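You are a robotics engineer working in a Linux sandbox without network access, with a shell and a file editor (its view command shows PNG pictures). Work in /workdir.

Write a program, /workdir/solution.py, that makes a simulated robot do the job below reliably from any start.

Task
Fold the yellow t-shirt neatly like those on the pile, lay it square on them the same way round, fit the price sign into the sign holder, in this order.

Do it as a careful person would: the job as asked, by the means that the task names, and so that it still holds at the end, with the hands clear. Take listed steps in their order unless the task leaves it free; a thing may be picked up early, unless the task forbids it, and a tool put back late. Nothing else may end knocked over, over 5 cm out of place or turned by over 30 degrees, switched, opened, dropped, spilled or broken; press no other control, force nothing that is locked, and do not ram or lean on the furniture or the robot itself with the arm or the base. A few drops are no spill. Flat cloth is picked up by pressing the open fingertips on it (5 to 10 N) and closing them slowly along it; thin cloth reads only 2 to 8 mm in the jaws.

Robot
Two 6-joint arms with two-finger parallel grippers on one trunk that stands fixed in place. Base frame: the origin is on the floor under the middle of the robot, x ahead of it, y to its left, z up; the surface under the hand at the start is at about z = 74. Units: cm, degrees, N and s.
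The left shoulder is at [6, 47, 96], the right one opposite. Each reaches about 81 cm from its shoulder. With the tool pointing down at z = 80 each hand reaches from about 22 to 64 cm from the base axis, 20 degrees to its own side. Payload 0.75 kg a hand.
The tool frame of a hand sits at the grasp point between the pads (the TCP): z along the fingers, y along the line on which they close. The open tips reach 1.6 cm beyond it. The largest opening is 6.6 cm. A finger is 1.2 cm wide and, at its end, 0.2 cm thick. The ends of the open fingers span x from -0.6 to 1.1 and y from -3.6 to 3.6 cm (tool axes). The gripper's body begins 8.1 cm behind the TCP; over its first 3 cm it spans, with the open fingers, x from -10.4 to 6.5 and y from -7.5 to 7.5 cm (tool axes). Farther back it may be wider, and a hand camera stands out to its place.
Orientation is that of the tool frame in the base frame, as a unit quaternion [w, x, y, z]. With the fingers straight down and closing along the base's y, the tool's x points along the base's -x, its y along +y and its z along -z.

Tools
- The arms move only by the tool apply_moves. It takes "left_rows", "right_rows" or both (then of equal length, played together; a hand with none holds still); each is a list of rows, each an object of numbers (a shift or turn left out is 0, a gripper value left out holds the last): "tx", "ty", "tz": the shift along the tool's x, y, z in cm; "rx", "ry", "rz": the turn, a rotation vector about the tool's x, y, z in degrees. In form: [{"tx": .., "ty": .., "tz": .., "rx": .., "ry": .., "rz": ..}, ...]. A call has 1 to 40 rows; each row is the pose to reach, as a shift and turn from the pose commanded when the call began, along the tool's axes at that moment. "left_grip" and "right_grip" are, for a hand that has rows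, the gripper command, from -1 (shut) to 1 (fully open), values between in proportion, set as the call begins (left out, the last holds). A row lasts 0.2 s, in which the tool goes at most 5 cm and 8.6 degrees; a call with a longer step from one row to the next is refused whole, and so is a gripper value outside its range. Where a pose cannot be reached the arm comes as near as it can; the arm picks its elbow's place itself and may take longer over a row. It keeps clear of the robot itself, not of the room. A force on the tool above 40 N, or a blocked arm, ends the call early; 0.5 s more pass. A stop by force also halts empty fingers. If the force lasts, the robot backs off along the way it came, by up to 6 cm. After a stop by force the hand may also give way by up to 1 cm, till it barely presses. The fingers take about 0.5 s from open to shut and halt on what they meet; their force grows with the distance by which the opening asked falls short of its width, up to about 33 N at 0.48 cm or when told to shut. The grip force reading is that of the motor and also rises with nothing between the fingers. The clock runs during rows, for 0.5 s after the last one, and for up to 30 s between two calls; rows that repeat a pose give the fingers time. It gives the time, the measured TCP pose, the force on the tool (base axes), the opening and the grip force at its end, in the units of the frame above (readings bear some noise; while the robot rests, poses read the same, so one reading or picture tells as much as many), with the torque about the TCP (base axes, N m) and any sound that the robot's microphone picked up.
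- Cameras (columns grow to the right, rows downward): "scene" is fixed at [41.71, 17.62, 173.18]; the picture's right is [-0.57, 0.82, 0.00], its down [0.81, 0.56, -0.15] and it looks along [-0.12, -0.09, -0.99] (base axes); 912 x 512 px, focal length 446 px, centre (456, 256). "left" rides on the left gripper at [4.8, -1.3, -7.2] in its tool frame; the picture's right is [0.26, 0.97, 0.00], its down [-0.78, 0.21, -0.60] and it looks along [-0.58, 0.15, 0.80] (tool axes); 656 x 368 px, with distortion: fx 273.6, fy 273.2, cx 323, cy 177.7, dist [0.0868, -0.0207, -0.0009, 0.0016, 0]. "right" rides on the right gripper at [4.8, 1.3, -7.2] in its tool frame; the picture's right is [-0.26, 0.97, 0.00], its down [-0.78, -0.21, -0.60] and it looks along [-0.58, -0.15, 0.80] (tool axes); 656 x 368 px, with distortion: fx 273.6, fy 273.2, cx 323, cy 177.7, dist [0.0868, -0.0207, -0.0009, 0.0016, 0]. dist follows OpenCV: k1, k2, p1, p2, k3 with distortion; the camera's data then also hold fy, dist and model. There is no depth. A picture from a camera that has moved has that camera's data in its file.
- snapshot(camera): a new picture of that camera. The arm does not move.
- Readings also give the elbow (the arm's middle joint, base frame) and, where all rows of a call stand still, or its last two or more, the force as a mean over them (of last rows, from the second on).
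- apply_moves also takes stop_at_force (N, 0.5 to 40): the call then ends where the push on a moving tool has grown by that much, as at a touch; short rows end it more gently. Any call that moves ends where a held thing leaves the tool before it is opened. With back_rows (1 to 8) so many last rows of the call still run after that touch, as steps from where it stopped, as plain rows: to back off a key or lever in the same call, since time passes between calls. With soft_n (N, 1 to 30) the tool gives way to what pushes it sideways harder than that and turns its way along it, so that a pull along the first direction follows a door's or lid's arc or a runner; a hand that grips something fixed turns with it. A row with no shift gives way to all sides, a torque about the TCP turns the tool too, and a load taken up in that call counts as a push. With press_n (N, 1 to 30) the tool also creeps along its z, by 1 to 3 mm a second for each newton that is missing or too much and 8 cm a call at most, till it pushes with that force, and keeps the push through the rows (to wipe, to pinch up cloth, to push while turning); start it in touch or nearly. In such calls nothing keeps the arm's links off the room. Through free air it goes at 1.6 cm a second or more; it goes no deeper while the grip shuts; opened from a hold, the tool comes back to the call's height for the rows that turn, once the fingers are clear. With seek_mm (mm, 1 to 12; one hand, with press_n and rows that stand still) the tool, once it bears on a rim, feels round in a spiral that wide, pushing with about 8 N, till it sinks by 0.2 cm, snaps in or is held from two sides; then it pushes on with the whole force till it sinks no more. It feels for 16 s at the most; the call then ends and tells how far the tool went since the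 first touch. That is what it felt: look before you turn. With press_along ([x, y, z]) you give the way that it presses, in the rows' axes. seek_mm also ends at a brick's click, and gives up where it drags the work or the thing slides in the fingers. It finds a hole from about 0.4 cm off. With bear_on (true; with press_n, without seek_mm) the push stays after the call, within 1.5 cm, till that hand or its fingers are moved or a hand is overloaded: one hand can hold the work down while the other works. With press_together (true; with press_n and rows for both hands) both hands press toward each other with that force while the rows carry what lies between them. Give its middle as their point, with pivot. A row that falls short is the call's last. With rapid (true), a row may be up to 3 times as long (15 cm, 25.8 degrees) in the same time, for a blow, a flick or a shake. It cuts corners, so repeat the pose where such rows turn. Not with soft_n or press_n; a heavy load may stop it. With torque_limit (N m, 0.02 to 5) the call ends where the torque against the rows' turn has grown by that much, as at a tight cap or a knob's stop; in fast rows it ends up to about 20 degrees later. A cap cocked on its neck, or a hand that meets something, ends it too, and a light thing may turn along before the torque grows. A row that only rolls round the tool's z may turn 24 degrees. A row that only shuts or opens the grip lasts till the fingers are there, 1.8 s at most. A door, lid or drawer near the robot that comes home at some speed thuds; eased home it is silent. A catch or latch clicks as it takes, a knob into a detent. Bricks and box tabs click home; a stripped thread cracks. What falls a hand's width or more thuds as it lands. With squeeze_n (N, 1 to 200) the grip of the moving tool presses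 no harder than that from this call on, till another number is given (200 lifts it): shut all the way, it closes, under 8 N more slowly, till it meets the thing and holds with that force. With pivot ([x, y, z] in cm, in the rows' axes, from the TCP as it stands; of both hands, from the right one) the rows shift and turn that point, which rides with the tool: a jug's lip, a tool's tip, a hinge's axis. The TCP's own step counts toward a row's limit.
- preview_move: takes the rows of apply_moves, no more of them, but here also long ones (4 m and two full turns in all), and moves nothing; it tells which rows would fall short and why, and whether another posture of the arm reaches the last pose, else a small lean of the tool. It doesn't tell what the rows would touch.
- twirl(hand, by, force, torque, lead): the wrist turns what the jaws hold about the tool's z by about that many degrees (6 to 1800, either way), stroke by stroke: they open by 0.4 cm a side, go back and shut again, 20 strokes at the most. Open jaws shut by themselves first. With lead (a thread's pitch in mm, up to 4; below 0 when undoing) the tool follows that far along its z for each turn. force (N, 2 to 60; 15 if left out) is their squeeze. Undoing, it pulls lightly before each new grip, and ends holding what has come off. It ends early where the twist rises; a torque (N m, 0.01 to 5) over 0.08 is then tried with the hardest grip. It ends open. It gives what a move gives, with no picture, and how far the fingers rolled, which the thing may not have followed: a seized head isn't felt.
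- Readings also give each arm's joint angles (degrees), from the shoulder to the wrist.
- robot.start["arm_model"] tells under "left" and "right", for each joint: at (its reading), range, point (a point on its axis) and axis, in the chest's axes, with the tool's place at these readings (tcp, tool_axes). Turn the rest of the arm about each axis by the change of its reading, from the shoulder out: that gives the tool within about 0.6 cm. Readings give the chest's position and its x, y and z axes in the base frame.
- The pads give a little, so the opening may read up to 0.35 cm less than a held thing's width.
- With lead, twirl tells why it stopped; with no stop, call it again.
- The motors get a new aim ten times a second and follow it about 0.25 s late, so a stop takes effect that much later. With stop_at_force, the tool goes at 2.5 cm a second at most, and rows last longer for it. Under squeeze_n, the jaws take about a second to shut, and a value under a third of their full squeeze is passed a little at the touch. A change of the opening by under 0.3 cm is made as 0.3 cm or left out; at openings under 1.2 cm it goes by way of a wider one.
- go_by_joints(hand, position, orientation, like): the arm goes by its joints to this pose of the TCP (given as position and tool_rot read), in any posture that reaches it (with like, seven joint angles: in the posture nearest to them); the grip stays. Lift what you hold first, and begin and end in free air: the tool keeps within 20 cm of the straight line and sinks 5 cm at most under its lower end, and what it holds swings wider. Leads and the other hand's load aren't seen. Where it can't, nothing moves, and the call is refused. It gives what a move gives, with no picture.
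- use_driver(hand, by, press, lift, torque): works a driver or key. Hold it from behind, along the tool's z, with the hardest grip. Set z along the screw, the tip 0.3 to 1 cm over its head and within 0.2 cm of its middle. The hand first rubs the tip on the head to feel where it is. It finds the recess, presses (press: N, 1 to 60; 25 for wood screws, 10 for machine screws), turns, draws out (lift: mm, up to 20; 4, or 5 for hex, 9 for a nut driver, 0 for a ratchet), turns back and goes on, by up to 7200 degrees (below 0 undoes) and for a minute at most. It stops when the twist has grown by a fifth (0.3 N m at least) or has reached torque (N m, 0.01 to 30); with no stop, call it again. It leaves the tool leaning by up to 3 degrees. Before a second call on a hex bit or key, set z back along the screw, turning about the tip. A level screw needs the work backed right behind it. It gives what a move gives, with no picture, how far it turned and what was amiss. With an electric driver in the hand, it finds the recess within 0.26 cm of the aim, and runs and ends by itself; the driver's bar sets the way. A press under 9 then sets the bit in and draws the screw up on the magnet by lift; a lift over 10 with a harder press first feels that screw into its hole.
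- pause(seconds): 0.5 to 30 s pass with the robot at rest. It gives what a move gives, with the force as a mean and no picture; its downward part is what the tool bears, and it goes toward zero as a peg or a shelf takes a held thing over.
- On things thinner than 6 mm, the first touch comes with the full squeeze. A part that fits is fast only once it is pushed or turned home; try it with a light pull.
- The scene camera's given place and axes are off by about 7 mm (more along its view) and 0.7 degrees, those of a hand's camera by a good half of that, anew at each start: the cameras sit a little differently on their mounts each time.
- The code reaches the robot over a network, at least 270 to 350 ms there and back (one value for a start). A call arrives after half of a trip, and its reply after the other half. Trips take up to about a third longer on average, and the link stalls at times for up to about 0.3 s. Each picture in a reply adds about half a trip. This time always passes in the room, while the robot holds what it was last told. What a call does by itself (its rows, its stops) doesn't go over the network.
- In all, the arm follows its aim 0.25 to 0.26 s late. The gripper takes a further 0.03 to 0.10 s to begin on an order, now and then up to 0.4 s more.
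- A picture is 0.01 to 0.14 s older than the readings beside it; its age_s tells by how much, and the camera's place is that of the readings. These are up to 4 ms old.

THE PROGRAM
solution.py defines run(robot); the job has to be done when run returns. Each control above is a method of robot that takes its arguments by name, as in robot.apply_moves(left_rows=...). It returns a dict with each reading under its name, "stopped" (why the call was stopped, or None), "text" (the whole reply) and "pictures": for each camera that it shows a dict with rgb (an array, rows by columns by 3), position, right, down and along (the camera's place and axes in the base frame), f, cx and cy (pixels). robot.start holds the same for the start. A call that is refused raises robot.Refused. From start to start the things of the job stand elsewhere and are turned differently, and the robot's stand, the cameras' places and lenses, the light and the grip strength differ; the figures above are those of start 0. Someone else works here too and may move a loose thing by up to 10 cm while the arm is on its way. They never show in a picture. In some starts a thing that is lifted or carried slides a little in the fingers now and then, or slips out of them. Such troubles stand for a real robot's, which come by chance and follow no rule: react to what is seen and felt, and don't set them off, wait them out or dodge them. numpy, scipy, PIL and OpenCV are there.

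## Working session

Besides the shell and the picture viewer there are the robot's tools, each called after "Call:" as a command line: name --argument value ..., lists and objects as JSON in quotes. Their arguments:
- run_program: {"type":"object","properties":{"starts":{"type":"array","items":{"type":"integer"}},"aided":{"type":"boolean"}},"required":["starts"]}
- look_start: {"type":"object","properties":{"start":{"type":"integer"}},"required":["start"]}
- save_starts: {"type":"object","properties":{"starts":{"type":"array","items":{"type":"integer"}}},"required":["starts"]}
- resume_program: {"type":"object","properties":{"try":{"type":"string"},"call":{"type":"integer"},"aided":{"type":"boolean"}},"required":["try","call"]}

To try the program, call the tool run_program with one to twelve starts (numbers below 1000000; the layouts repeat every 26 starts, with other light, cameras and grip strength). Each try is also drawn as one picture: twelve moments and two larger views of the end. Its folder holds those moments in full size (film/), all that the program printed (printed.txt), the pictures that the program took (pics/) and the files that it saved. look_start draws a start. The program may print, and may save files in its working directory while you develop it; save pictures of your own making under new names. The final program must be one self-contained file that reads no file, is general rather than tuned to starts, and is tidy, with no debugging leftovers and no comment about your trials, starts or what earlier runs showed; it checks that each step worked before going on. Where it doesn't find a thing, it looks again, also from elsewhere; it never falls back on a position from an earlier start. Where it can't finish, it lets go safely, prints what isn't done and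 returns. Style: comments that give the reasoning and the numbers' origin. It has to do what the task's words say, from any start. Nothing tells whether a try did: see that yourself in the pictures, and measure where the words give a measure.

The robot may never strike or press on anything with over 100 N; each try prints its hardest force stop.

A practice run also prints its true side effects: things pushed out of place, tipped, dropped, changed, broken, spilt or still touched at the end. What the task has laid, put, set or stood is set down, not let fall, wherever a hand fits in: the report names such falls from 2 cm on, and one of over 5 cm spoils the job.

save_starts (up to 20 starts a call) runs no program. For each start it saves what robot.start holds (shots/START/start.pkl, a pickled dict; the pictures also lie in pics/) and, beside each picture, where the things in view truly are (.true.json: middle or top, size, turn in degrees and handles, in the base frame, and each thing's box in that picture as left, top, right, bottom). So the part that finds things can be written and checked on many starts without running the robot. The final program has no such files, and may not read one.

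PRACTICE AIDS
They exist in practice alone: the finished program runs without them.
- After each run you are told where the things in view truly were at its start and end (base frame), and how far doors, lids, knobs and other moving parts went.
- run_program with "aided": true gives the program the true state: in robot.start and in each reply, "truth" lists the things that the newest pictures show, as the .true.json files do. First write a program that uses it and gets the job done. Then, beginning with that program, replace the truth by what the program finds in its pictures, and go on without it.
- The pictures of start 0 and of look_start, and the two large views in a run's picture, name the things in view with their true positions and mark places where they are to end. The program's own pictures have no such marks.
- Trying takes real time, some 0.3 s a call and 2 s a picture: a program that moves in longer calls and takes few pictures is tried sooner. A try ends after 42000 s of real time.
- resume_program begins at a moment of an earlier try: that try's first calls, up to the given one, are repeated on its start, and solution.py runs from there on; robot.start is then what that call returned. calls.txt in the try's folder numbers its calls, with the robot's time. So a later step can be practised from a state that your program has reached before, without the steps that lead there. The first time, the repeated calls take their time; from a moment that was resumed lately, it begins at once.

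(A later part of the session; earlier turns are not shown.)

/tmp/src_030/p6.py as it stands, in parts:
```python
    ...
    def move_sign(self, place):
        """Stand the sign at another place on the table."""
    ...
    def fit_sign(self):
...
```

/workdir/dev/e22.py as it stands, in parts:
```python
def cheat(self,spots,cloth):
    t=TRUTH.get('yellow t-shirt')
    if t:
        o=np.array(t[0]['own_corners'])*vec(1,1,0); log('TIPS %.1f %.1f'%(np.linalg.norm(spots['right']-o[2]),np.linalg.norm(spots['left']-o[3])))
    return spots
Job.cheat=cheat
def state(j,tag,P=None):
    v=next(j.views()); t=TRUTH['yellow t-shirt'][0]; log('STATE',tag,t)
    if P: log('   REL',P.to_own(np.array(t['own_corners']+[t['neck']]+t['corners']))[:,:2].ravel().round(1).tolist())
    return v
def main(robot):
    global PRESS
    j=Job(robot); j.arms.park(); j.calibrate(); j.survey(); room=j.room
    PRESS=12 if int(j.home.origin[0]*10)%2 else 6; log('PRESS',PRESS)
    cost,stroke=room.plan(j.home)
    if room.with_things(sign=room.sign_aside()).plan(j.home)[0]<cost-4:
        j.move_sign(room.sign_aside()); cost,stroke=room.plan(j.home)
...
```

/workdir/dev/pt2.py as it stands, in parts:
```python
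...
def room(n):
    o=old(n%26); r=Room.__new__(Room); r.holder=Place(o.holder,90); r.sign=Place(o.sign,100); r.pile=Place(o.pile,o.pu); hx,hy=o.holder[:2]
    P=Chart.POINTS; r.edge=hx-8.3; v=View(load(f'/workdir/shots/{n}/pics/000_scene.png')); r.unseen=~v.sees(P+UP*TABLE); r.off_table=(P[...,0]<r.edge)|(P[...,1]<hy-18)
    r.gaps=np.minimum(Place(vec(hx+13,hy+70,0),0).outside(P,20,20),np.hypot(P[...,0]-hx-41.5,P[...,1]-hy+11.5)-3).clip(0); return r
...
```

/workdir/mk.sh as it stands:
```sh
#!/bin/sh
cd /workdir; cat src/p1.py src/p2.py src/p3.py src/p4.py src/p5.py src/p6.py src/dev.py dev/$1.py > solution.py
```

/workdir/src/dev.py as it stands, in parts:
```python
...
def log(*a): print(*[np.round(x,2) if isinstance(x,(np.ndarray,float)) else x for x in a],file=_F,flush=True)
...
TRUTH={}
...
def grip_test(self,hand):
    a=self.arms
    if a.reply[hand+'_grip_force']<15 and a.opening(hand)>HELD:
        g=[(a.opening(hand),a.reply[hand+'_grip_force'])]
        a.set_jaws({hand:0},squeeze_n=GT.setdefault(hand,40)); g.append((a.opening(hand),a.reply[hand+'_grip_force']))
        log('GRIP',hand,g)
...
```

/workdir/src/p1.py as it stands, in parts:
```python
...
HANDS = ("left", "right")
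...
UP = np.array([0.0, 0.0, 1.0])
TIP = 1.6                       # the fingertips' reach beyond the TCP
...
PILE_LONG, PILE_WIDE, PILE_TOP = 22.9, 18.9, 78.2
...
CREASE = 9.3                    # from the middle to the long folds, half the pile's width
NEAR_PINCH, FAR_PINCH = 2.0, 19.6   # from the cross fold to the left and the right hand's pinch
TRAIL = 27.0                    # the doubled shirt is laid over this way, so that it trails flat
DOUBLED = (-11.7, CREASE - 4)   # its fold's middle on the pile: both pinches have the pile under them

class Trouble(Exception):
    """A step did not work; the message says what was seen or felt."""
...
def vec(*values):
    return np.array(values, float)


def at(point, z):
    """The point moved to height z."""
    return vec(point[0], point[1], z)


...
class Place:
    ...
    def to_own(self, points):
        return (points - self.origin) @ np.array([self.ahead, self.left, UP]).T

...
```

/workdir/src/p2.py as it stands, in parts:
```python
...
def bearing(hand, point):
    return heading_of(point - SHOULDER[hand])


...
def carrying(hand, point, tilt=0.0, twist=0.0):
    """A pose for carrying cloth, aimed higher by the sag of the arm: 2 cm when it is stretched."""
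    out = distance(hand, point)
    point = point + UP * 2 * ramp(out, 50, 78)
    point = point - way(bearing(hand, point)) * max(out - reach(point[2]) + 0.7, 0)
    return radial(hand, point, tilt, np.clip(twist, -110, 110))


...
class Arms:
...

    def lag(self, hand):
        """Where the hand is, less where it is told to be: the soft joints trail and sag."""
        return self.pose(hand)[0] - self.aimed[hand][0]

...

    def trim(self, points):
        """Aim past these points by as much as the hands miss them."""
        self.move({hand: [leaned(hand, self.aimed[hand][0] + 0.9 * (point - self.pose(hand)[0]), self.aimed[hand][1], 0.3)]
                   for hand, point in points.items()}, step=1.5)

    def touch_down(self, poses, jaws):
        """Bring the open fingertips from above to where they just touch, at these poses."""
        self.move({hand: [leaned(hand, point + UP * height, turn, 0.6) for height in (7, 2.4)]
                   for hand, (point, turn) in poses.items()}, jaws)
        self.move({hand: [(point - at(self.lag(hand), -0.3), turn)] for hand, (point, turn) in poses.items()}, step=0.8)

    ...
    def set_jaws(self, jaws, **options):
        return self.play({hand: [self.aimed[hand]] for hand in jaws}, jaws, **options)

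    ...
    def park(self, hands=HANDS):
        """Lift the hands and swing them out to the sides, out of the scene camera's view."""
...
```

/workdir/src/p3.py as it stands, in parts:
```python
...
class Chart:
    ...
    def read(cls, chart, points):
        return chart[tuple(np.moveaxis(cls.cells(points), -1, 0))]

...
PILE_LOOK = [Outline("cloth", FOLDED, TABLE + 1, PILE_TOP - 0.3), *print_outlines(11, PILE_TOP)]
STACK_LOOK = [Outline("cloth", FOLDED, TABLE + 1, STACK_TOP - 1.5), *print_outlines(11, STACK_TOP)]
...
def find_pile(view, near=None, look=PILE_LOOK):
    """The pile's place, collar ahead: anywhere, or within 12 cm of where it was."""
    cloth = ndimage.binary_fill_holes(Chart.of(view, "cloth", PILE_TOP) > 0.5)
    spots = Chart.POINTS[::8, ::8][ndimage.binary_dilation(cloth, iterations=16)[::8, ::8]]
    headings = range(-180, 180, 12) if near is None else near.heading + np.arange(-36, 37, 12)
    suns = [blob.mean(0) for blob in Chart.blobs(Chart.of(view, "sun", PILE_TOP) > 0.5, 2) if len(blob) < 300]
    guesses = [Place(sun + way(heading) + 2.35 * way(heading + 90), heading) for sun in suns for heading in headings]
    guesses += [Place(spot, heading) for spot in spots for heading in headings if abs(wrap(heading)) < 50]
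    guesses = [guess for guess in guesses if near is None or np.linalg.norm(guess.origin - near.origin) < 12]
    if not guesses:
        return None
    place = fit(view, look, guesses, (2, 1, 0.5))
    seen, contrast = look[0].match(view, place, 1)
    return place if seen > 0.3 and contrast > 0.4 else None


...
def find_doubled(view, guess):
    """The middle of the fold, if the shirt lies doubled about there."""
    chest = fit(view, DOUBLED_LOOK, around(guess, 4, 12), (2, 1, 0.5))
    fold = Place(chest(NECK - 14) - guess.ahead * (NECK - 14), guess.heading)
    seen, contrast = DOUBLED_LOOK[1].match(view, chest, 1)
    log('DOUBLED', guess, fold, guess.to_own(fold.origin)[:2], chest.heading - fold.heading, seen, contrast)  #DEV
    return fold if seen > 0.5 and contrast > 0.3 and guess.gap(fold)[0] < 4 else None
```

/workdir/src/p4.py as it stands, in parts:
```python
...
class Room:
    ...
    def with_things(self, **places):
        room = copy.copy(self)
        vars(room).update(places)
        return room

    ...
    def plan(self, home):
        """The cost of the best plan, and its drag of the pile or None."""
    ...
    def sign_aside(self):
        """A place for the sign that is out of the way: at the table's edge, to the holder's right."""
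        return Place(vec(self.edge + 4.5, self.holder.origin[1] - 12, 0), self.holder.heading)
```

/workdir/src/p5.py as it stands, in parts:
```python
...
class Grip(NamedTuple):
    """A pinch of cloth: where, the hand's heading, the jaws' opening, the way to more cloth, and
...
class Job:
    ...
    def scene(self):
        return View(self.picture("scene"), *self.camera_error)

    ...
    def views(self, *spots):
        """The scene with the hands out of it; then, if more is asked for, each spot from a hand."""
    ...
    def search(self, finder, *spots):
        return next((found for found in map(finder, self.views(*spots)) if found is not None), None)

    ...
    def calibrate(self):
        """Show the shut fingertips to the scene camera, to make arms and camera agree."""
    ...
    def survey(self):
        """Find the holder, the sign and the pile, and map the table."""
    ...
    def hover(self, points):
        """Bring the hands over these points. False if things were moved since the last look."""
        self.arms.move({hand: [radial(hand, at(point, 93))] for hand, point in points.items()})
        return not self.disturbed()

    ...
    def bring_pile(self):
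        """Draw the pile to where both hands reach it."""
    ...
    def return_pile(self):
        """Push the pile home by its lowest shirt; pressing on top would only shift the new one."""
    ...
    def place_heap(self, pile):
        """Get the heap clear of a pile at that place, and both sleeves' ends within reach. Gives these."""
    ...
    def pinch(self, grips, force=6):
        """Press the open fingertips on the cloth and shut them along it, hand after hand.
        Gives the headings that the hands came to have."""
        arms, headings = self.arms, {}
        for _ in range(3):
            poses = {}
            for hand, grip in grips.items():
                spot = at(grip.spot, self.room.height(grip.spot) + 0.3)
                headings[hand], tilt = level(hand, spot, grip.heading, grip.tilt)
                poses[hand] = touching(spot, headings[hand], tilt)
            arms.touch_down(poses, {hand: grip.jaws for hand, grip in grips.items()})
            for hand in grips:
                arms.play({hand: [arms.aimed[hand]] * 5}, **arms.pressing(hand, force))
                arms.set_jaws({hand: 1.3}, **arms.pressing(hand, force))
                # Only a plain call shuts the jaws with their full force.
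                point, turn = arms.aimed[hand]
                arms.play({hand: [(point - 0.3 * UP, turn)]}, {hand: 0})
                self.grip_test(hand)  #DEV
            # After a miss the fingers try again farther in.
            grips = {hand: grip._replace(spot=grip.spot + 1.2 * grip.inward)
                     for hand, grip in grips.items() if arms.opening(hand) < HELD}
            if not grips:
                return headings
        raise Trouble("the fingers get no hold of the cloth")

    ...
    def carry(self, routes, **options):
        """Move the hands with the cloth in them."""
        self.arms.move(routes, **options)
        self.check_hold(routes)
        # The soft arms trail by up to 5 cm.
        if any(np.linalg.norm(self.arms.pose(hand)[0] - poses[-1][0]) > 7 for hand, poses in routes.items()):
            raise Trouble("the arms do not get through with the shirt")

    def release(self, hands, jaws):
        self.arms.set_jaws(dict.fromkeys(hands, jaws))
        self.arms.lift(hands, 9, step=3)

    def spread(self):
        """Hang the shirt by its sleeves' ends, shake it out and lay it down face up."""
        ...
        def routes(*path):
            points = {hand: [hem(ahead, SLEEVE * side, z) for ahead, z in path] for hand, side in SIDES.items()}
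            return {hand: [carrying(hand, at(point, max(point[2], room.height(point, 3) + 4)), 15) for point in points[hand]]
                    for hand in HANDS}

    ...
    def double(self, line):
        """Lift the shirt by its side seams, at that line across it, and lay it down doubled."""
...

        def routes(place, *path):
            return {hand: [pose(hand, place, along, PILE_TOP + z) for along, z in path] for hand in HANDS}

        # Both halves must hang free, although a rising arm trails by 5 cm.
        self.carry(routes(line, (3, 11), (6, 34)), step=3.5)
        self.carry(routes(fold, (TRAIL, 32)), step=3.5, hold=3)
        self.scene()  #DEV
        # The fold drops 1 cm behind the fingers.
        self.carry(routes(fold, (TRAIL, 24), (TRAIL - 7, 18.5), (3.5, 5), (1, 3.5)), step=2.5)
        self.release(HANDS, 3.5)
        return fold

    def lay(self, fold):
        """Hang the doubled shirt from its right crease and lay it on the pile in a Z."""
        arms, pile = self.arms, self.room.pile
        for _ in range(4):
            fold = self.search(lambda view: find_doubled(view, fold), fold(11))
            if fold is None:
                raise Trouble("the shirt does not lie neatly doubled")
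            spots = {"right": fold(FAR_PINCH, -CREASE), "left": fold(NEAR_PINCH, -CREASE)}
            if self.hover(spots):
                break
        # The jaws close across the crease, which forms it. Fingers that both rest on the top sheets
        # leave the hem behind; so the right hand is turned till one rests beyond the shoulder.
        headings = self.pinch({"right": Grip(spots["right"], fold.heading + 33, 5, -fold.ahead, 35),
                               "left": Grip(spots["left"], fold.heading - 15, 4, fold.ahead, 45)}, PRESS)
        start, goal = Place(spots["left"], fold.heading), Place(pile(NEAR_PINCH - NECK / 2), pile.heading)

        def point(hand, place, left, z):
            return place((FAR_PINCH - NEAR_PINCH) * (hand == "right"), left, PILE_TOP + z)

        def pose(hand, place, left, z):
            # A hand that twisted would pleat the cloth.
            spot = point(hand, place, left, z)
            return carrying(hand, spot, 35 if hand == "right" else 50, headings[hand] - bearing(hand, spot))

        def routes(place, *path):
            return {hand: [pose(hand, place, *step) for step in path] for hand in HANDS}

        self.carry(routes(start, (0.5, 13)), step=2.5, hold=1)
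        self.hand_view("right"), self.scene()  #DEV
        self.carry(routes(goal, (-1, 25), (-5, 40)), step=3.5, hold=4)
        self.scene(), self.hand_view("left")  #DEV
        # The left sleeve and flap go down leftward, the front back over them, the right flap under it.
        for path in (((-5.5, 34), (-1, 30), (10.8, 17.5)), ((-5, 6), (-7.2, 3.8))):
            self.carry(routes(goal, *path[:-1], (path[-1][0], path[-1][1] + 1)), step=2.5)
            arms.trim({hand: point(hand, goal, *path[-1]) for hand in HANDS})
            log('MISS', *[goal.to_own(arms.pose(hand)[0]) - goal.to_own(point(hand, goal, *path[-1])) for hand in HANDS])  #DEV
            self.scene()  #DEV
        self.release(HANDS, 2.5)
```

View /workdir/view/a.jpg

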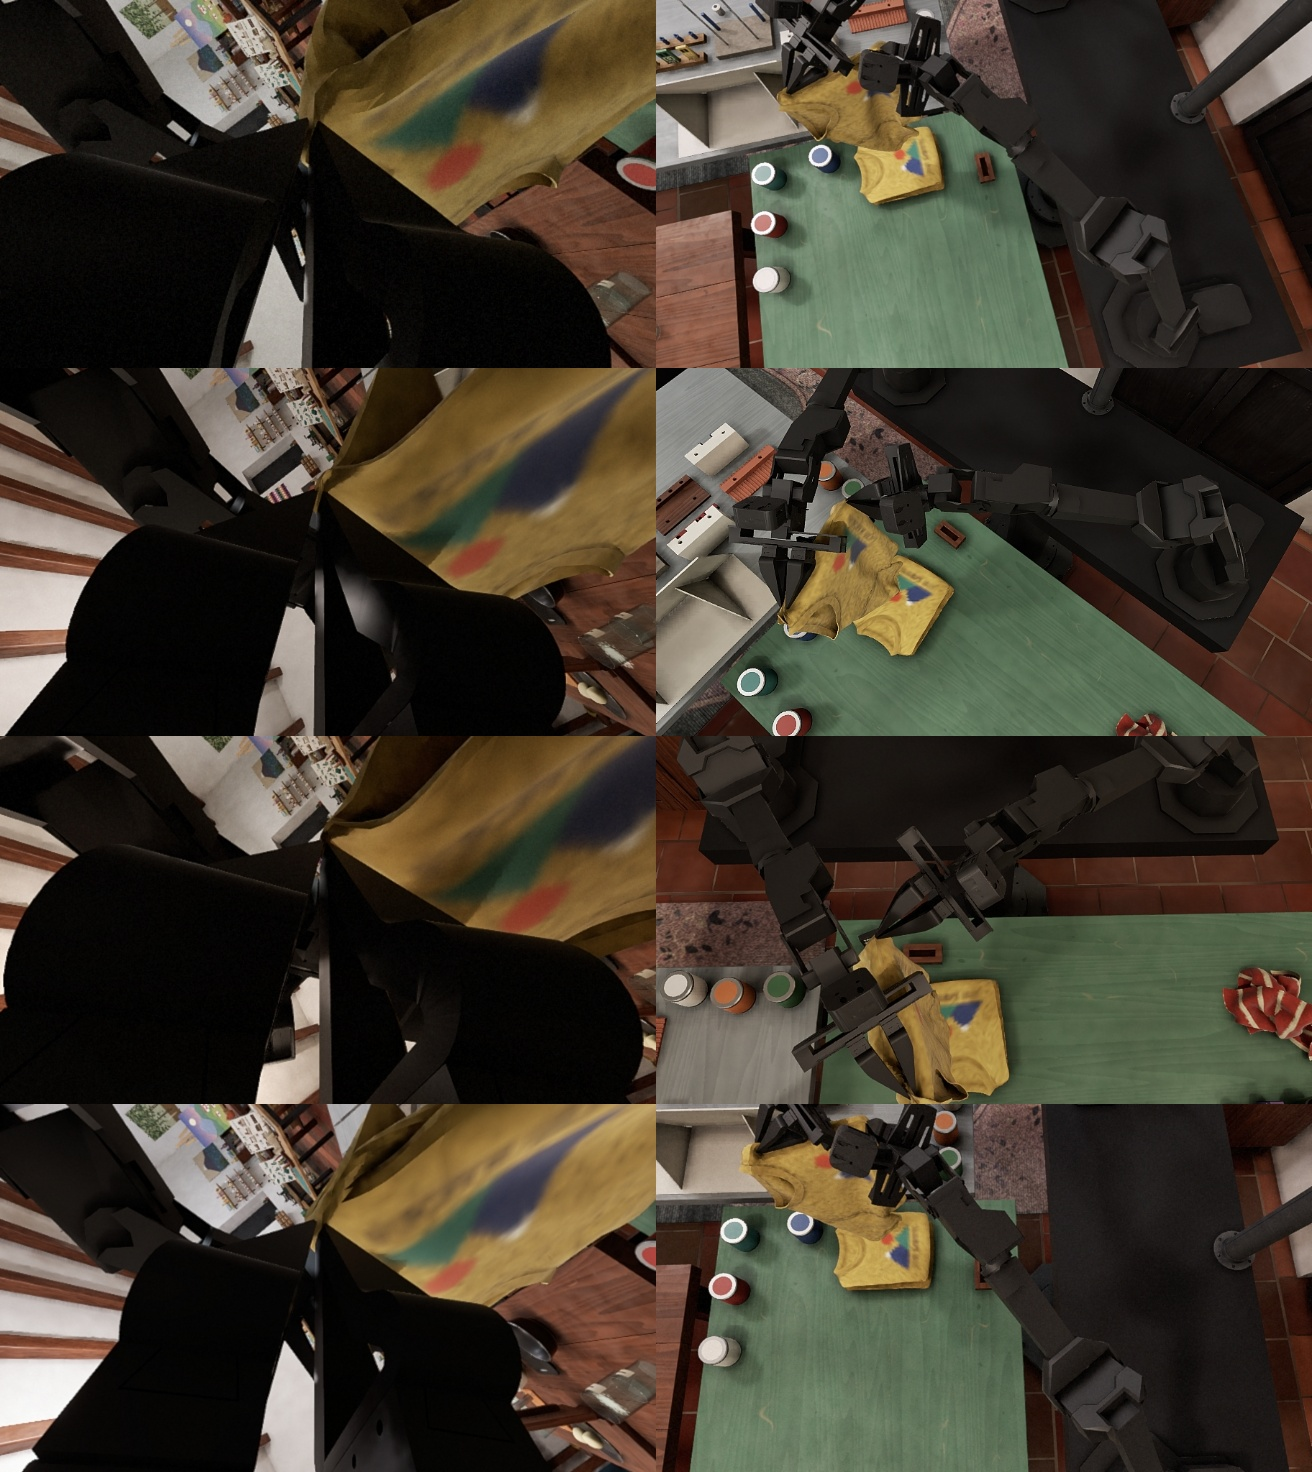

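```bash
cd /workdir; for d in runs/031_start*; do echo "== $d"; grep -h "^DOUBLED (" $d/log.txt | cut -c1-120; grep -h "^MISS" $d/log.txt | head -1; grep -h "REL" $d/log.txt; grep -B2 -m1 "^MISS" $d/log.txt | head -1 | sed -E 's/F\[[^]]*\]//g' | cut -c1-200; done; cat dev/dh.py; cat dev/mock.py | head -120
```

```text
== runs/031_start1
DOUBLED (44.1 -1.0 h10.0) (42.8 -3.1 h10.0) [-1.7  -1.81] -4.86 1.0 0.70417464
MISS [ 0.22  0.3  -0.45] [-0.13  0.13  0.39]
   REL [13.9, 2.7, 10.8, -5.4, -2.9, -1.1, 2.7, -0.9, 10.8, 0.1, -9.3, -10.8, 12.7, -7.5, 11.9, 9.8, -9.5, 4.1]
[135 carry t=252.7 w=1993] l [46.1  4.8 94.6] e[ 0.2  0.1 -2.7]  o0.17 g33.5 q[96  1 15 14] | r [62.4  8.  96.4] e[-0.1 -0.2 -2.3]  o0.31 g15.3 q[38 -2 -6  2] 
== runs/031_start11
DOUBLED (47.7 -0.9 h-0.8) (45.7 0.2 h-0.8) [-2.   1.1] 4.36 1.0 0.566086
MISS [ 0.17  0.37 -0.61] [-0.42 -0.25  0.14]
   REL [11.4, 10.6, 11.3, -7.6, -0.2, -3.8, 5.3, 1.1, 12.4, 0.6, -7.0, -13.0, 12.0, -9.1, 12.2, 12.3, -8.3, 6.0]
   REACH 117 right -0.4
== runs/031_start12
DOUBLED (44.0 -1.4 h8.1) (43.3 0.4 h8.1) [-0.51  1.91] -1.35 1.0 0.5350523
MISS [ 0.15  0.44 -0.51] [-0.02 -0.05  0.42]
   REL [10.9, 7.4, 9.0, -9.5, 5.5, -0.6, 4.2, 0.6, 10.9, -0.7, -9.3, -9.9, 9.7, -10.7, 10.0, 10.7, -10.9, 4.1]
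[127 carry t=243.3 w=1818] l [46.5  5.1 94.9] e[ 0.2  0.2 -2.4]  o0.15 g33.2 q[96  5 14 32] | r [63.2  6.9 96.6] e[ 0.1 -0.2 -2.1]  o0.46 g32.7 q[36  4  4 -3] 
== runs/031_start14
DOUBLED (47.7 -1.2 h-5.0) (46.5 0.2 h-5.0) [-1.33  1.33] 0.44 1.0 0.4347627
MISS [ 0.2   0.38 -1.16] [ 0.06 -1.65  0.8 ]
   REL [11.6, 7.4, 8.9, -8.0, 1.7, 0.2, 7.5, 0.7, 11.6, -0.3, 10.1, -10.5, 10.5, 11.1, -8.2, 4.5, -8.0, -9.5]
[126 carry t=234.7 w=1970] l [50.5  4.2 94.1] e[ 0.4  0.3 -3.5]  o0.24 g5.7 q[86 -1 18 24] | r [70.1 -1.2 96.7] e[ 0.1 -1.8 -2. ]  o0.46 g33.0 q[ 36  26   2 -13] ['right hand out of reach, approached 
== runs/031_start16
DOUBLED (44.7 0.5 h1.6) (43.7 2.0 h1.6) [-0.95  1.54] 4.42 1.0 0.5581651
MISS [ 0.1   0.26 -0.53] [-0.11  0.04  0.19]
   REL [12.3, 3.1, 10.8, -4.2, 6.0, 2.3, 7.7, 1.3, 13.1, -1.0, -6.9, -8.6, 11.9, -8.9, 11.0, 11.0, -5.5, 6.5]
[104 carry t=198.6 w=1668] l [47.6  6.3 94.6] e[ 0.2  0.1 -2.7]  o0.17 g25.5 q[96  1 14 30] | r [65.8  4.9 96.5] e[-0.1 -0.2 -2.2]  o0.4 g25.0 q[35  2 -4 10] 
== runs/031_start19
DOUBLED (42.6 -3.2 h5.7) (40.2 -1.6 h5.7) [-2.22  1.77] -2.23 1.0 0.41762277
== runs/031_start2
DOUBLED (45.3 -3.0 h-2.5) (42.0 -3.1 h-2.5) [-3.29 -0.3 ] 7.25 1.0 0.5526866
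== runs/031_start24
DOUBLED (43.5 0.7 h1.6) (42.0 2.4 h1.6) [-1.39  1.73] 2.37 1.0 0.5426343
MISS [ 0.24  0.42 -0.67] [-0.23  0.23  0.32]
   REL [11.2, 9.6, 9.4, -6.7, 1.7, 3.4, 7.4, 0.7, 11.3, 0.6, -9.3, -8.5, 9.5, -9.4, 10.4, 12.0, -10.0, 5.8]
[127 carry t=238.9 w=1799] l [46.3  6.3 94.7] e[ 0.3  0.2 -2.5]  o0.19 g33.1 q[97  2 15 31] | r [62.8  7.7 96.7] e[-0.3  0.1 -2. ]  o0.36 g32.7 q[33  0  4  6] 
== runs/031_start3
DOUBLED (44.1 -2.5 h5.9) (42.9 -1.8 h5.9) [-1.05  0.87] 5.37 1.0 0.584008
MISS [-0.01  0.09 -0.54] [0.07 0.1  0.14]
   REL [10.2, 9.9, 10.0, -7.8, 4.4, 2.2, 7.2, 3.4, 11.4, 1.0, -8.8, -9.5, 10.9, -9.4, 9.7, 11.8, -10.8, 4.6]
[106 carry t=215.3 w=1748] l [46.5  3.1 94.5] e[ 0.1 -0.1 -2.9]  o0.12 g32.9 q[92  3 15 25] | r [63.4  4.9 96.6] e[-0.1 -0.4 -2. ]  o0.43 g33.1 q[36 -1 15  4] 
== runs/031_start6
DOUBLED (45.0 -0.2 h0.9) (43.7 1.3 h0.9) [-1.23  1.49] -10.9 1.0 0.46865484
MISS [ 0.15  0.37 -0.6 ] [-0.08  0.04  0.22]
   REL [12.4, 2.9, 8.5, -4.1, -4.6, 1.5, 10.0, 1.5, 11.2, -2.7, -7.1, -11.0, 11.4, -7.5, 11.5, 9.6, -8.3, 3.1]
[110 carry t=217.7 w=1999] l [48.4  5.9 94.8] e[ 0.2  0.2 -2.5]  o0.33 g7.1 q[93  5 15 29] | r [63.9  6.5 96.8] e[-0.1 -0.2 -1.9]  o0.33 g24.1 q[37 -1 -6  6] 
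== runs/031_start7
DOUBLED (46.9 -0.9 h-5.8) (43.9 -2.1 h-5.8) [-2.88 -1.56] -0.1 1.0 0.73647076
MISS [ 0.02  0.34 -0.54] [ 0.03 -0.    0.4 ]
   REL [12.2, 6.6, 10.6, -8.1, 2.6, 0.5, 9.1, 1.8, 12.3, -0.1, 12.6, -8.3, 12.5, 11.8, -7.3, 8.4, -7.9, -9.3]
[119 carry t=230.5 w=2128] l [49.7  3.7 94.9] e[ 0.1  0.2 -2.6]  o0.2 g22.5 q[87 -3 17 16] | r [67.2  3.3 96.9] e[ 0.  -0.1 -1.8]  o0.59 g9.6 q[34  1 -4  9] 
== runs/031_start9
DOUBLED (45.4 -2.9 h5.2) (44.0 -1.9 h5.2) [-1.27  1.12] -0.71 1.0 0.6954187
"""doubling hang and result in the fold's frame"""
import sys,re,glob,pickle,numpy as np
run=sys.argv[1]
def way(h): return np.array([np.cos(np.radians(h)),np.sin(np.radians(h))])
for d in sorted(glob.glob(f'/workdir/runs/{run}_start*'),key=lambda s:int(s.split('start')[-1])):
    L=open(d+'/log.txt').read().split('\n'); S={s['n']:s for s in pickle.load(open(d+'/snaps.pkl','rb'))}
    for i,l in enumerate(L):
        m=re.match(r'DOUBLED PLAN \((\S+) (\S+) h(\S+)\)',l)
        if not m: continue
        o=np.array([float(m[1]),float(m[2])]); h=float(m[3]); out=[]
        ns=[int(x.split()[1]) for x in L[i:] if re.match(r'  snap \d+ scene',x)][:2]
        for k,n in enumerate(ns):
            s=S[n]; t=s['truth'].get('yellow t-shirt')
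            if not t: continue
            P=np.array(t[0]['own_corners']+[t[0]['neck']]); c=np.array([*o,74.])
            if k==0: c=(np.array(s['left_position'])+s['right_position'])/2
            Q=np.c_[(P[:,:2]-c[:2])@way(h),(P[:,:2]-c[:2])@way(h+90),P[:,2]-c[2]]
            out.append(' '.join('%d,%d,%d'%tuple(np.round(q)) for q in Q) if k==0 else ' '.join('%.1f,%.1f'%tuple(q[:2]) for q in Q))
        print(d.split('start')[-1],' || '.join(out))
"""kinematic dry run of solution.py: catches code errors and over-long rows"""
import sys,os,json,pickle,runpy,copy,numpy as np
from scipy.spatial.transform import Rotation as Rot
class Refused(Exception): pass
class Mock:
    Refused=Refused
    def __init__(s,n):
        s.start=pickle.load(open(f'/workdir/shots/{n}/start.pkl','rb')); T={}
        for c in ('scene','left','right'):
            for t in json.load(open(f'/workdir/shots/{n}/pics/000_{c}.true.json'))['things']: T[(t['name'],str(t.get('centre')))]=t
        import glob; sys.path.insert(0,'/workdir/dev'); from tops import load
        for d in sorted(glob.glob(f'/workdir/runs/0[2-9][0-9]_start{n}')):
            F=sorted(glob.glob(d+'/pics/*_scene.png'))
            if int(d.split('/')[-1][:3]) in (23,24,25,26) and len(F)>1: s.start['pictures']['scene']=load(F[1])
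        s.start['truth']=list(T.values()); s.st={k:v for k,v in s.start.items() if k not in('pictures','arm_model')}; s.st['text']=''
    def apply_moves(s,**k):
        st=s.st=dict(s.st); f=3 if k.get('rapid') else 1; L=set()
        for h in('left','right'):
            if h+'_rows' not in k: continue
            rows=k[h+'_rows']; assert 1<=len(rows)<=40; L.add(len(rows))
            q=st[h+'_tool_rot']; R=Rot.from_quat([*q[1:],q[0]]); t0=np.zeros(3); r0=Rot.identity()
            for r in rows:
                t=np.array([r.get(a,0) for a in('tx','ty','tz')]); rr=Rot.from_rotvec([r.get(a,0) for a in('rx','ry','rz')],degrees=True)
                assert np.linalg.norm(t-t0)<=5*f+1e-3,('step',h,t-t0); assert np.degrees((r0.inv()*rr).magnitude())<=8.6*f+1e-3,('turn',h,np.degrees((r0.inv()*rr).magnitude()))
                t0,r0=t,rr
            st[h+'_position']=np.round(np.array(st[h+'_position'])+R.apply(t0),2).tolist(); q=(R*r0).as_quat(); st[h+'_tool_rot']=[q[3],*q[:3]]
            if h+'_grip' in k: assert -1<=k[h+'_grip']<=1; st[h+'_opening']=round(max(.75,(k[h+'_grip']+1)*3.3),2)
        assert len(L)==1; st['clock']=round(st['clock']+L.pop()*.2+.9,1)
        return dict(st,pictures={})
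    def snapshot(s,camera): return dict(s.st,pictures={camera:s.start['pictures'][camera]})
    def go_by_joints(s,hand,position,orientation,like):
        s.st=dict(s.st); s.st[hand+'_position']=position; s.st[hand+'_tool_rot']=orientation; return dict(s.st,pictures={})
    def pause(s,seconds): return dict(s.st,pictures={})
def patch(G):
    Job,Place,fp=G['Job'],G['Place'],G['find_pile']
    G['find_flat']=lambda v,g:g; G['find_doubled']=lambda v,g:g
    G['find_pile']=lambda v,near=None,look=None: near or fp(v)
    sh,fs=Job.slide_heap,Job.find_shirt
    def slide(s,m,sp,goal):
        cloth=s.find_shirt(); sh(s,m,sp,goal); r,l=sp['right'],sp['left']; s.fake=goal+Rot.from_euler('z',-100-G['heading_of'](r-l),degrees=True).apply(cloth-r)
    def find(s):
        if hasattr(s,'fake'): s.look_again(); return s.fake
        s.look_again(); return G['loose_cloth'](s.last_view,s.home)
    Job.slide_heap,Job.find_shirt=slide,find; Job.calibrate=lambda s:None; Job.disturbed=lambda s:False
if __name__=='__main__':
    os.makedirs('/tmp/mock',exist_ok=True); os.chdir('/tmp/mock')
    for n in sys.argv[1:]:
        m=Mock(int(n)); G={}; exec(compile(open('/workdir/solution.py').read(),'solution.py','exec'),G); patch(G); G['run'](m)
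        print(n,'ok',m.st['clock'],[l.strip() for l in open('log.txt') if 'REACH' in l or 'Error' in l or 'GAP' in l] if os.path.exists('log.txt') else '')
```

```bash
cd /workdir; cp -r src /tmp/src_031; python3 - <<'E'
import re
p=open('src/p1.py').read()
p=p.replace("TRAIL = 27.0  ","TRAIL = 28.0  ").replace("DOUBLED = (-11.7, CREASE - 4) ","DOUBLED = (-10.9, CREASE - 4.5)")
open('src/p1.py','w').write(p)
p=open('src/p2.py').read()
p=p.replace('''    def lag(self, hand):''','''    def tip(self, hand):
        point, turn = self.pose(hand)
        return point + TIP * turn.apply(UP)

    def lag(self, hand):''')
a=p.index("    def trim(self"); b=p.index("    def touch_down")
p=p[:a]+p[b:]
open('src/p2.py','w').write(p)
p=open('src/p5.py').read()
p=p.replace("                self.grip_test(hand)  #DEV\n","")
p=p.replace('''        # The fold drops 1 cm behind the fingers.
        self.carry(routes(fold, (TRAIL, 24), (TRAIL - 7, 18.5), (3.5, 5), (1, 3.5)), step=2.5)''','''        # The fold drops 2.6 cm behind the fingers.
        self.carry(routes(fold, (TRAIL, 24), (TRAIL - 7, 18.5), (5.1, 5), (2.6, 3.5)), step=2.5)''')
p=p.replace('''    def release(self, hands, jaws):''','''    def lead(self, stages, pose):
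        """Carry cloth through stages, each a point for each hand's fingertips. What a hand misses
        at one stage is made up for at the next, so that both keep level with each other."""
        arms, extra = self.arms, dict.fromkeys(HANDS, 0)
        for stage in stages:
            self.carry({hand: [pose(hand, point + extra[hand])] for hand, point in stage.items()}, step=2.5)
            extra = {hand: np.clip(extra[hand] + point - arms.tip(hand), -3.5, 3.5) for hand, point in stage.items()}
            log('   miss', *[arms.tip(hand) - point for hand, point in stage.items()])  #DEV

    def release(self, hands, jaws):''')
a=p.index("    def lay(self, fold):")
p=p[:a]+'''    def lay(self, fold):
        """Hang the doubled shirt from its right crease and lay it on the pile in a Z."""
        pile = self.room.pile
        for _ in range(4):
            fold = self.search(lambda view: find_doubled(view, fold), fold(11))
            if fold is None:
                raise Trouble("the shirt does not lie neatly doubled")
            # The left hand's fingers would slide off the pile's end.
            near = max(NEAR_PINCH, -9.2 - pile.to_own(fold.origin)[0])
            spots = {"right": fold(FAR_PINCH, -CREASE), "left": fold(near, -CREASE)}
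            if self.hover(spots):
                break
        # The jaws close across the crease, which forms it. Fingers that both rest on the top sheets
        # leave the hem behind; so the right hand is turned till one rests beyond the shoulder.
        headings = self.pinch({"right": Grip(spots["right"], fold.heading + 33, 5, -fold.ahead, 35),
                               "left": Grip(spots["left"], fold.heading - 15, 4, fold.ahead, 45)})
        along = {hand: fold.to_own(self.arms.tip(hand))[0] for hand in HANDS}
        log('HELD AT', *[fold.to_own(self.arms.tip(hand)) for hand in HANDS])  #DEV

        def pose(hand, point):
            # A hand that twisted would pleat the cloth.
            return carrying(hand, point, 35 if hand == "right" else 50, headings[hand] - bearing(hand, point))

        def stages(*path, up=0):
            return [{hand: pile(along[hand] - 10.7, left, PILE_TOP + z + up * (hand == "left") * min(z / 16, 1)) for hand in HANDS} for left, z in path]

        self.carry({hand: [pose(hand, at(self.arms.pose(hand)[0], PILE_TOP + 13))] for hand in HANDS}, step=2.5, hold=1)
        for k, (up, first, turn) in enumerate(VARIANTS):
            log('VARIANT', up, first, turn)  #DEV
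            hang = stages((-1, 25), (first, 43))
            self.carry({hand: [pose(hand, stage[hand]) for stage in hang] for hand in HANDS}, step=3.5, hold=2)
            # The left sleeve and flap go down leftward, the front back over them, the right flap under it.
            self.lead(stages((first, 38), (first, 34), (first + 3.5, 29.5), (first / 2 + 5, 25), (7, 20.5), turn, turn, up=up), pose)
            self.scene()  #DEV
            self.lead(stages((3, 11), (-5, 5), (-7.4, 2.8), (-7.4, 2.8), up=up), pose)
            self.scene(); rel(pile)  #DEV
        self.release(HANDS, 2.5)
'''
open('src/p5.py','w').write(p)
p=open('src/dev.py').read()
a=p.index("PRESS=6"); p=p[:a]+'''def cheat(self,spots,cloth):
    t=TRUTH.get('yellow t-shirt')
    if t:
        o=np.array(t[0]['own_corners'])*vec(1,1,0); log('TIPS %.1f %.1f'%(np.linalg.norm(spots['right']-o[2]),np.linalg.norm(spots['left']-o[3])))
    return spots
Job.cheat=cheat
def rel(P):
    t=TRUTH.get('yellow t-shirt')
    if not t: return
    t=t[0]; c=P.to_own(np.array(t['corners']))[:,:2]; c=c[np.argsort(np.arctan2(c[:,1],c[:,0]))]
    log('   REL',P.to_own(np.array(t['own_corners']+[t['neck']]))[:,:2].ravel().round(1).tolist(),c.ravel().round(1).tolist(),t['top_z'])
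def state(j,tag,P=None):
    v=next(j.views()); log('STATE',tag,TRUTH.get('yellow t-shirt',[0])[0])
    if P: rel(P)
    return v
'''
open('src/dev.py','w').write(p)
p=open('src/p6.py').read()
p=p.replace("contrast > 0.4 else None","contrast > 0.28 else None")
open('src/p6.py','w').write(p)
p=open('src/p3.py').read()
p=p.replace("    return place if seen > 0.3 and contrast > 0.4 else None","    log('   FIND PILE', place, seen, contrast)  #DEV\n    return place if seen > 0.3 and contrast > (0.4 if look is PILE_LOOK else 0.2) else None")
open('src/p3.py','w').write(p)
E
cat > dev/e23.py <<'E'
VARIANTS=[(0,-5.5,(10.8,16.5)),(3,-5.5,(10.8,15.5)),(1.5,-9,(10.8,16)),(1.5,-5.5,(10.8,16))]
def main(robot):
    j=Job(robot); j.arms.park(); j.calibrate(); j.survey(); room=j.room
    cost,stroke=room.plan(j.home)
    if room.with_things(sign=room.sign_aside()).plan(j.home)[0]<cost-4:
        j.move_sign(room.sign_aside()); cost,stroke=room.plan(j.home)
    if stroke: j.place_heap(stroke.pile)
    j.bring_pile()
    try:
        hem=j.spread(); fold=j.double(hem); j.lay(fold)
        v=state(j,'laid',room.pile); log('STACK',room.pile,find_pile(v,room.pile,STACK_LOOK))
        j.return_pile(); state(j,'home',room.pile)
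    except Trouble as e:
        log('TROUBLE',e); print(e); j.arms.set_jaws(dict.fromkeys(HANDS,4)); j.arms.park()
    j.fit_sign(); state(j,'end')
E
./mk.sh e23; cd dev; cat pt4.py | head -30; timeout 500 python3 pt4.py "range(26)"
```

```text
from pt2 import *
for n in eval(sys.argv[1]):
    r=room(n); H=r.pile; r.sign_stands=True
    c,s=r.plan(H); r2=r.with_things(sign=r.sign_aside()); c2,s2=r2.plan(H); print('%5.1f %5.1f'%(c,c2),end=' ')
    if c2<c-4: c,s,r=c2,s2,r2; print('S',end='')
    else: print(' ',end='')
    k=0; g=H
    while s and k<4:
        g=s.pile; r=r.with_things(pile=g); k+=1
        if Room.lay_cost(g.origin,g.heading)<2.5: break
        c,s=r.plan(H)
    f=r.flat_place(); d=(r.doubled_cost(),'')
    print('%2d %s %d-> %s L%.1f R%.1f| F %5.1f %s | D %5.1f %s a%2.0f'%(n,H,k,g,Room.lay_cost(g.origin,g.heading),r.return_cost(H),*f,*d,bearing('right',g(6,-9.3))-g.heading),flush=True)
  0.3   0.3   0 ( 50   4 h  4) 1-> ( 53  -5 h  4) L0.0 R1.2| F  -6.3 ( 35  34 h-35) | D   0.0  a27
  4.7  -1.2 S 1 ( 57  -2 h 14) 1-> ( 56  -5 h  9) L0.2 R0.0| F  -4.7 ( 40  36 h-50) | D   0.0  a22
  5.7   5.0   2 ( 56 -20 h  2) 1-> ( 54  -8 h  2) L0.0 R2.4| F  -3.3 ( 40  31 h-75) | D   0.6  a27
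  5.1   4.8   3 ( 55 -16 h 18) 1-> ( 54  -6 h  6) L0.0 R1.2| F  -2.1 ( 40  33 h-65) | D   0.0  a24
 18.9  11.8 S 4 ( 66  12 h  4) 1-> ( 54  -4 h  4) L0.1 R4.8| F  -0.4 ( 42  37 h-50) | D   0.0  a28
 34.0   5.0 S 5 ( 58   4 h  1) 1-> ( 57  -6 h  3) L0.1 R2.4| F  -3.5 ( 41  35 h-45) | D   0.0  a26
  2.4   2.2   6 ( 58   2 h  0) 1-> ( 56  -7 h  0) L0.0 R1.2| F  -4.1 ( 38  34 h-40) | D   0.0  a29
  4.7   5.2   7 ( 60 -13 h-18) 1-> ( 54  -9 h -9) L0.0 R1.2| F  -3.0 ( 40  33 h-65) | D   0.9  a37
  1.3   1.3   8 ( 50 -16 h 16) 1-> ( 49  -9 h  7) L0.0 R1.2| F  -5.4 ( 39  31 h-60) | D   0.0  a23
 -0.5  -0.5   9 ( 60  -8 h  8) 1-> ( 57  -6 h  3) L0.9 R0.0| F  -4.8 ( 40  35 h-45) | D   0.0  a25
  2.6   0.2  10 ( 56  -2 h 22) 1-> ( 57  -4 h 13) L2.3 R0.0| F  -4.0 ( 36  33 h-35) | D   0.0  a17
 -1.6  -1.6  11 ( 58  -4 h  2) 1-> ( 56  -6 h  2) L0.4 R0.0| F  -4.4 ( 40  36 h-50) | D   0.0  a28
  7.6   1.7 S12 ( 62  -4 h 19) 1-> ( 52  -5 h  9) L0.0 R1.2| F  -5.5 ( 40  35 h-60) | D   0.0  a23
 21.9   4.9 S13 ( 59   3 h-26) 1-> ( 57  -6 h -3) L0.3 R2.4| F  -4.7 ( 40  36 h-50) | D   0.0  a32
  3.3   2.0  14 ( 59  -3 h -9) 1-> ( 58  -7 h -4) L0.6 R1.2| F  -4.7 ( 40  36 h-50) | D   1.3  a32
 51.4   8.4 S15 ( 68   7 h-20) 1-> ( 56  -7 h -1) L0.0 R4.8| F  -4.2 ( 40  33 h-40) | D   0.0  a29
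 -2.7  -2.8  16 ( 56  -3 h -1) 1-> ( 54  -4 h -1) L0.0 R0.0| F  -5.1 ( 35  35 h-35) | D   0.0  a32
 42.4   8.2 S17 ( 66  -4 h -5) 1-> ( 58  -7 h -1) L1.3 R2.4| F  -1.0 ( 41  35 h-45) | D   0.0  a29
 62.7  15.5 S18 ( 66   7 h-19) 1-> ( 59  -7 h -1) L1.3 R3.6| F   0.5 ( 41  31 h-35) | D   0.0  a28
  7.2   4.9  19 ( 57 -16 h  7) 1-> ( 53  -7 h  7) L0.0 R2.4| F  -0.7 ( 41  34 h-70) | D   0.0  a23
  7.3   3.0 S20 ( 65  -2 h 17) 1-> ( 55  -4 h  7) L0.0 R1.2| F  -4.4 ( 39  31 h-65) | D   0.0  a25
  5.7   1.6 S21 ( 57  -2 h-12) 1-> ( 57  -5 h-11) L2.2 R0.0| F  -4.0 ( 41  36 h-55) | D   0.0  a41
  1.4   1.4  22 ( 61  -5 h -7) 1-> ( 56  -7 h -7) L0.2 R1.2| F  -4.4 ( 42  37 h-55) | D   0.0  a36
 35.8  17.4 S23 ( 66 -11 h  4) 1-> ( 59 -10 h -4) L12.3 R2.4| F  -2.9 ( 41  31 h-40) | D   0.0  a30
 17.0   1.8 S24 ( 56   6 h  2) 1-> ( 54  -6 h  2) L0.0 R2.4| F  -6.5 ( 34  33 h-30) | D   0.0  a28
 35.9  34.0  25 ( 63  -2 h 25) 1-> ( 61  -5 h 18) L30.2 R1.2| F  -2.4 ( 41  34 h-45) | D   1.8  a11
```

```bash
cd /workdir; python3 - <<'E'
p=open('src/p1.py').read()
p=p.replace("TRAIL = 28.0  ","TRAIL = 25.5  ")
open('src/p1.py','w').write(p)
p=open('src/p5.py').read()
p=p.replace("(TRAIL, 24), (TRAIL - 7, 18.5), (5.1, 5)","(TRAIL, 21), (TRAIL - 6, 17), (5.1, 5)")
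open('src/p5.py','w').write(p)
E
./mk.sh e23; cd dev; timeout 500 python3 pt4.py "[10,17,18,21,23,25]"; cd ..; timeout 400 python3 dev/mock.py 3 19 9; tail -30 /tmp/mock/log.txt | cut -c1-200
```

```text
  2.6   0.2  10 ( 56  -2 h 22) 1-> ( 57  -4 h 13) L2.3 R0.0| F  -4.0 ( 36  33 h-35) | D   0.0  a17
 40.3   8.2 S17 ( 66  -4 h -5) 1-> ( 58  -7 h -1) L1.3 R2.4| F  -1.0 ( 41  35 h-45) | D   0.0  a29
 62.7  17.8 S18 ( 66   7 h-19) 1-> ( 58  -7 h-11) L0.9 R3.6| F   1.1 ( 41  38 h-50) | D   4.7  a39
  4.9   2.1  21 ( 57  -2 h-12) 1-> ( 57  -7 h -5) L0.0 R1.2| F  -4.1 ( 38  34 h-40) | D   2.6  a33
 32.8  23.4 S23 ( 66 -11 h  4) 2-> ( 58  -9 h -9) L1.5 R2.4| F  -1.9 ( 42  31 h-35) | D   5.7  a35
 33.7  27.1 S25 ( 63  -2 h 25) 2-> ( 59  -7 h -0) L4.1 R1.2| F  -1.0 ( 41  35 h-45) | D   0.0  a28
EXC Trouble('the sign does not go into its holder')
3 ok 406.6 []
EXC Trouble('the sign does not go into its holder')
19 ok 409.4 []
EXC Trouble('the sign does not go into its holder')
9 ok 412.1 []
[252 insert_sign t=383.6 w=8] r [37.8 -4.9 81.6] e[-0.  0. -0.] F[0 1 0] o0.75 g0.1 q[67  0 86 54] 
[253 insert_sign t=386.1 w=8] r [37.8 -4.9 81.6] e[-0.  0. -0.] F[0 1 0] o0.75 g0.1 q[67  0 86 54] 
[254 insert_sign t=389.2 w=8] r [36.5 -4.9 81.6] e[0. 0. 0.] F[0 1 0] o0.75 g0.1 q[67  0 86 54] 
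[255 insert_sign t=391.9 w=8] r [36.8 -5.7 81.6] e[0. 0. 0.] F[0 1 0] o0.75 g0.1 q[67  0 86 54] 
[256 insert_sign t=395.2 w=8] r [37.7 -4.7 81.6] e[0. 0. 0.] F[0 1 0] o0.75 g0.1 q[67  0 86 54] 
[257 insert_sign t=397.1 w=8] r [37.7 -4.7 81.6] e[0. 0. 0.] F[0 1 0] o0.75 g0.1 q[67  0 86 54] 
FOOT [37.71 -4.66 77.2 ]
[258 raise_sign t=398.4 w=8] r [37.7 -4.7 86.1] e[0. 0. 0.] F[0 1 0] o0.75 g0.1 q[67  0 86 54] 
[259 set_sign_down t=400.3 w=8] r [ 33.7 -17.7  82.4] e[-0.  0.  0.] F[0 1 0] o0.75 g0.1 q[67  0 86 54] 
[260 set_sign_down t=401.8 w=8] r [ 33.7 -17.7  79.2] e[-0.  0.  0.] F[0 1 0] o0.75 g0.1 q[67  0 86 54] 
[261 set_sign_down t=403.7 w=8] r [ 33.7 -17.7  79.2] e[-0.  0.  0.] F[0 1 0] o0.75 g0.1 q[67  0 86 54] 
[262 release t=404.8 w=8] r [ 33.7 -17.7  79.2] e[0. 0. 0.] F[0 1 0] o5.0 g0.1 q[67  0 86 54] 
[263 release t=406.3 w=8] r [ 33.7 -17.7  88.2] e[0. 0. 0.] F[0 1 0] o5.0 g0.1 q[67  0 86 54] 
[264 park t=407.6 w=8] r [ 33.7 -17.7  96. ] e[0. 0. 0.] F[0 1 0] o5.0 g0.1 q[67  0 86 54] 
[265 park t=407.6 w=8] r [ 32. -62. 110.] e[0. 0. 0.] F[0 1 0] o5.0 g0.1 q[67  0 86 54] 
  snap 266 scene ('own', [[53.1, 31.5, 74.2], [60.0, 33.3, 74.2], [66.1, 22.6, 74.1], [55.5, 40.3, 74.1]], [69.0, 30.5, 74.5], 84.4) ([59.9, -8.0], 8.0) ([59.8, -7.2], 5.0)
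[267 views t=412.1 w=8] r [ 22.5 -29.6 112. ] e[0. 0. 0.] F[0 1 0] o6.6 g0.1 q[67  0 86 54] 
  snap 268 right ([34.7, -17.1, 76.5], -94.0, 0) ([59.9, -8.0], 8.0) ([59.8, -7.2], 5.0)
[269 park t=412.1 w=8] r [ 32. -62. 110.] e[0. 0. 0.] F[0 1 0] o6.6 g0.1 q[67  0 86 54] 
Traceback (most recent call last):
  File "solution.py", line 1537, in run
    try: main(Spy(robot))
         ~~~~^^^^^^^^^^^^
  File "solution.py", line 1569, in main
    j.fit_sign(); state(j,'end')
    ~~~~~~~~~~^^
  File "solution.py", line 1495, in fit_sign
    raise Trouble("the sign does not go into its holder")
Trouble: the sign does not go into its holder
```

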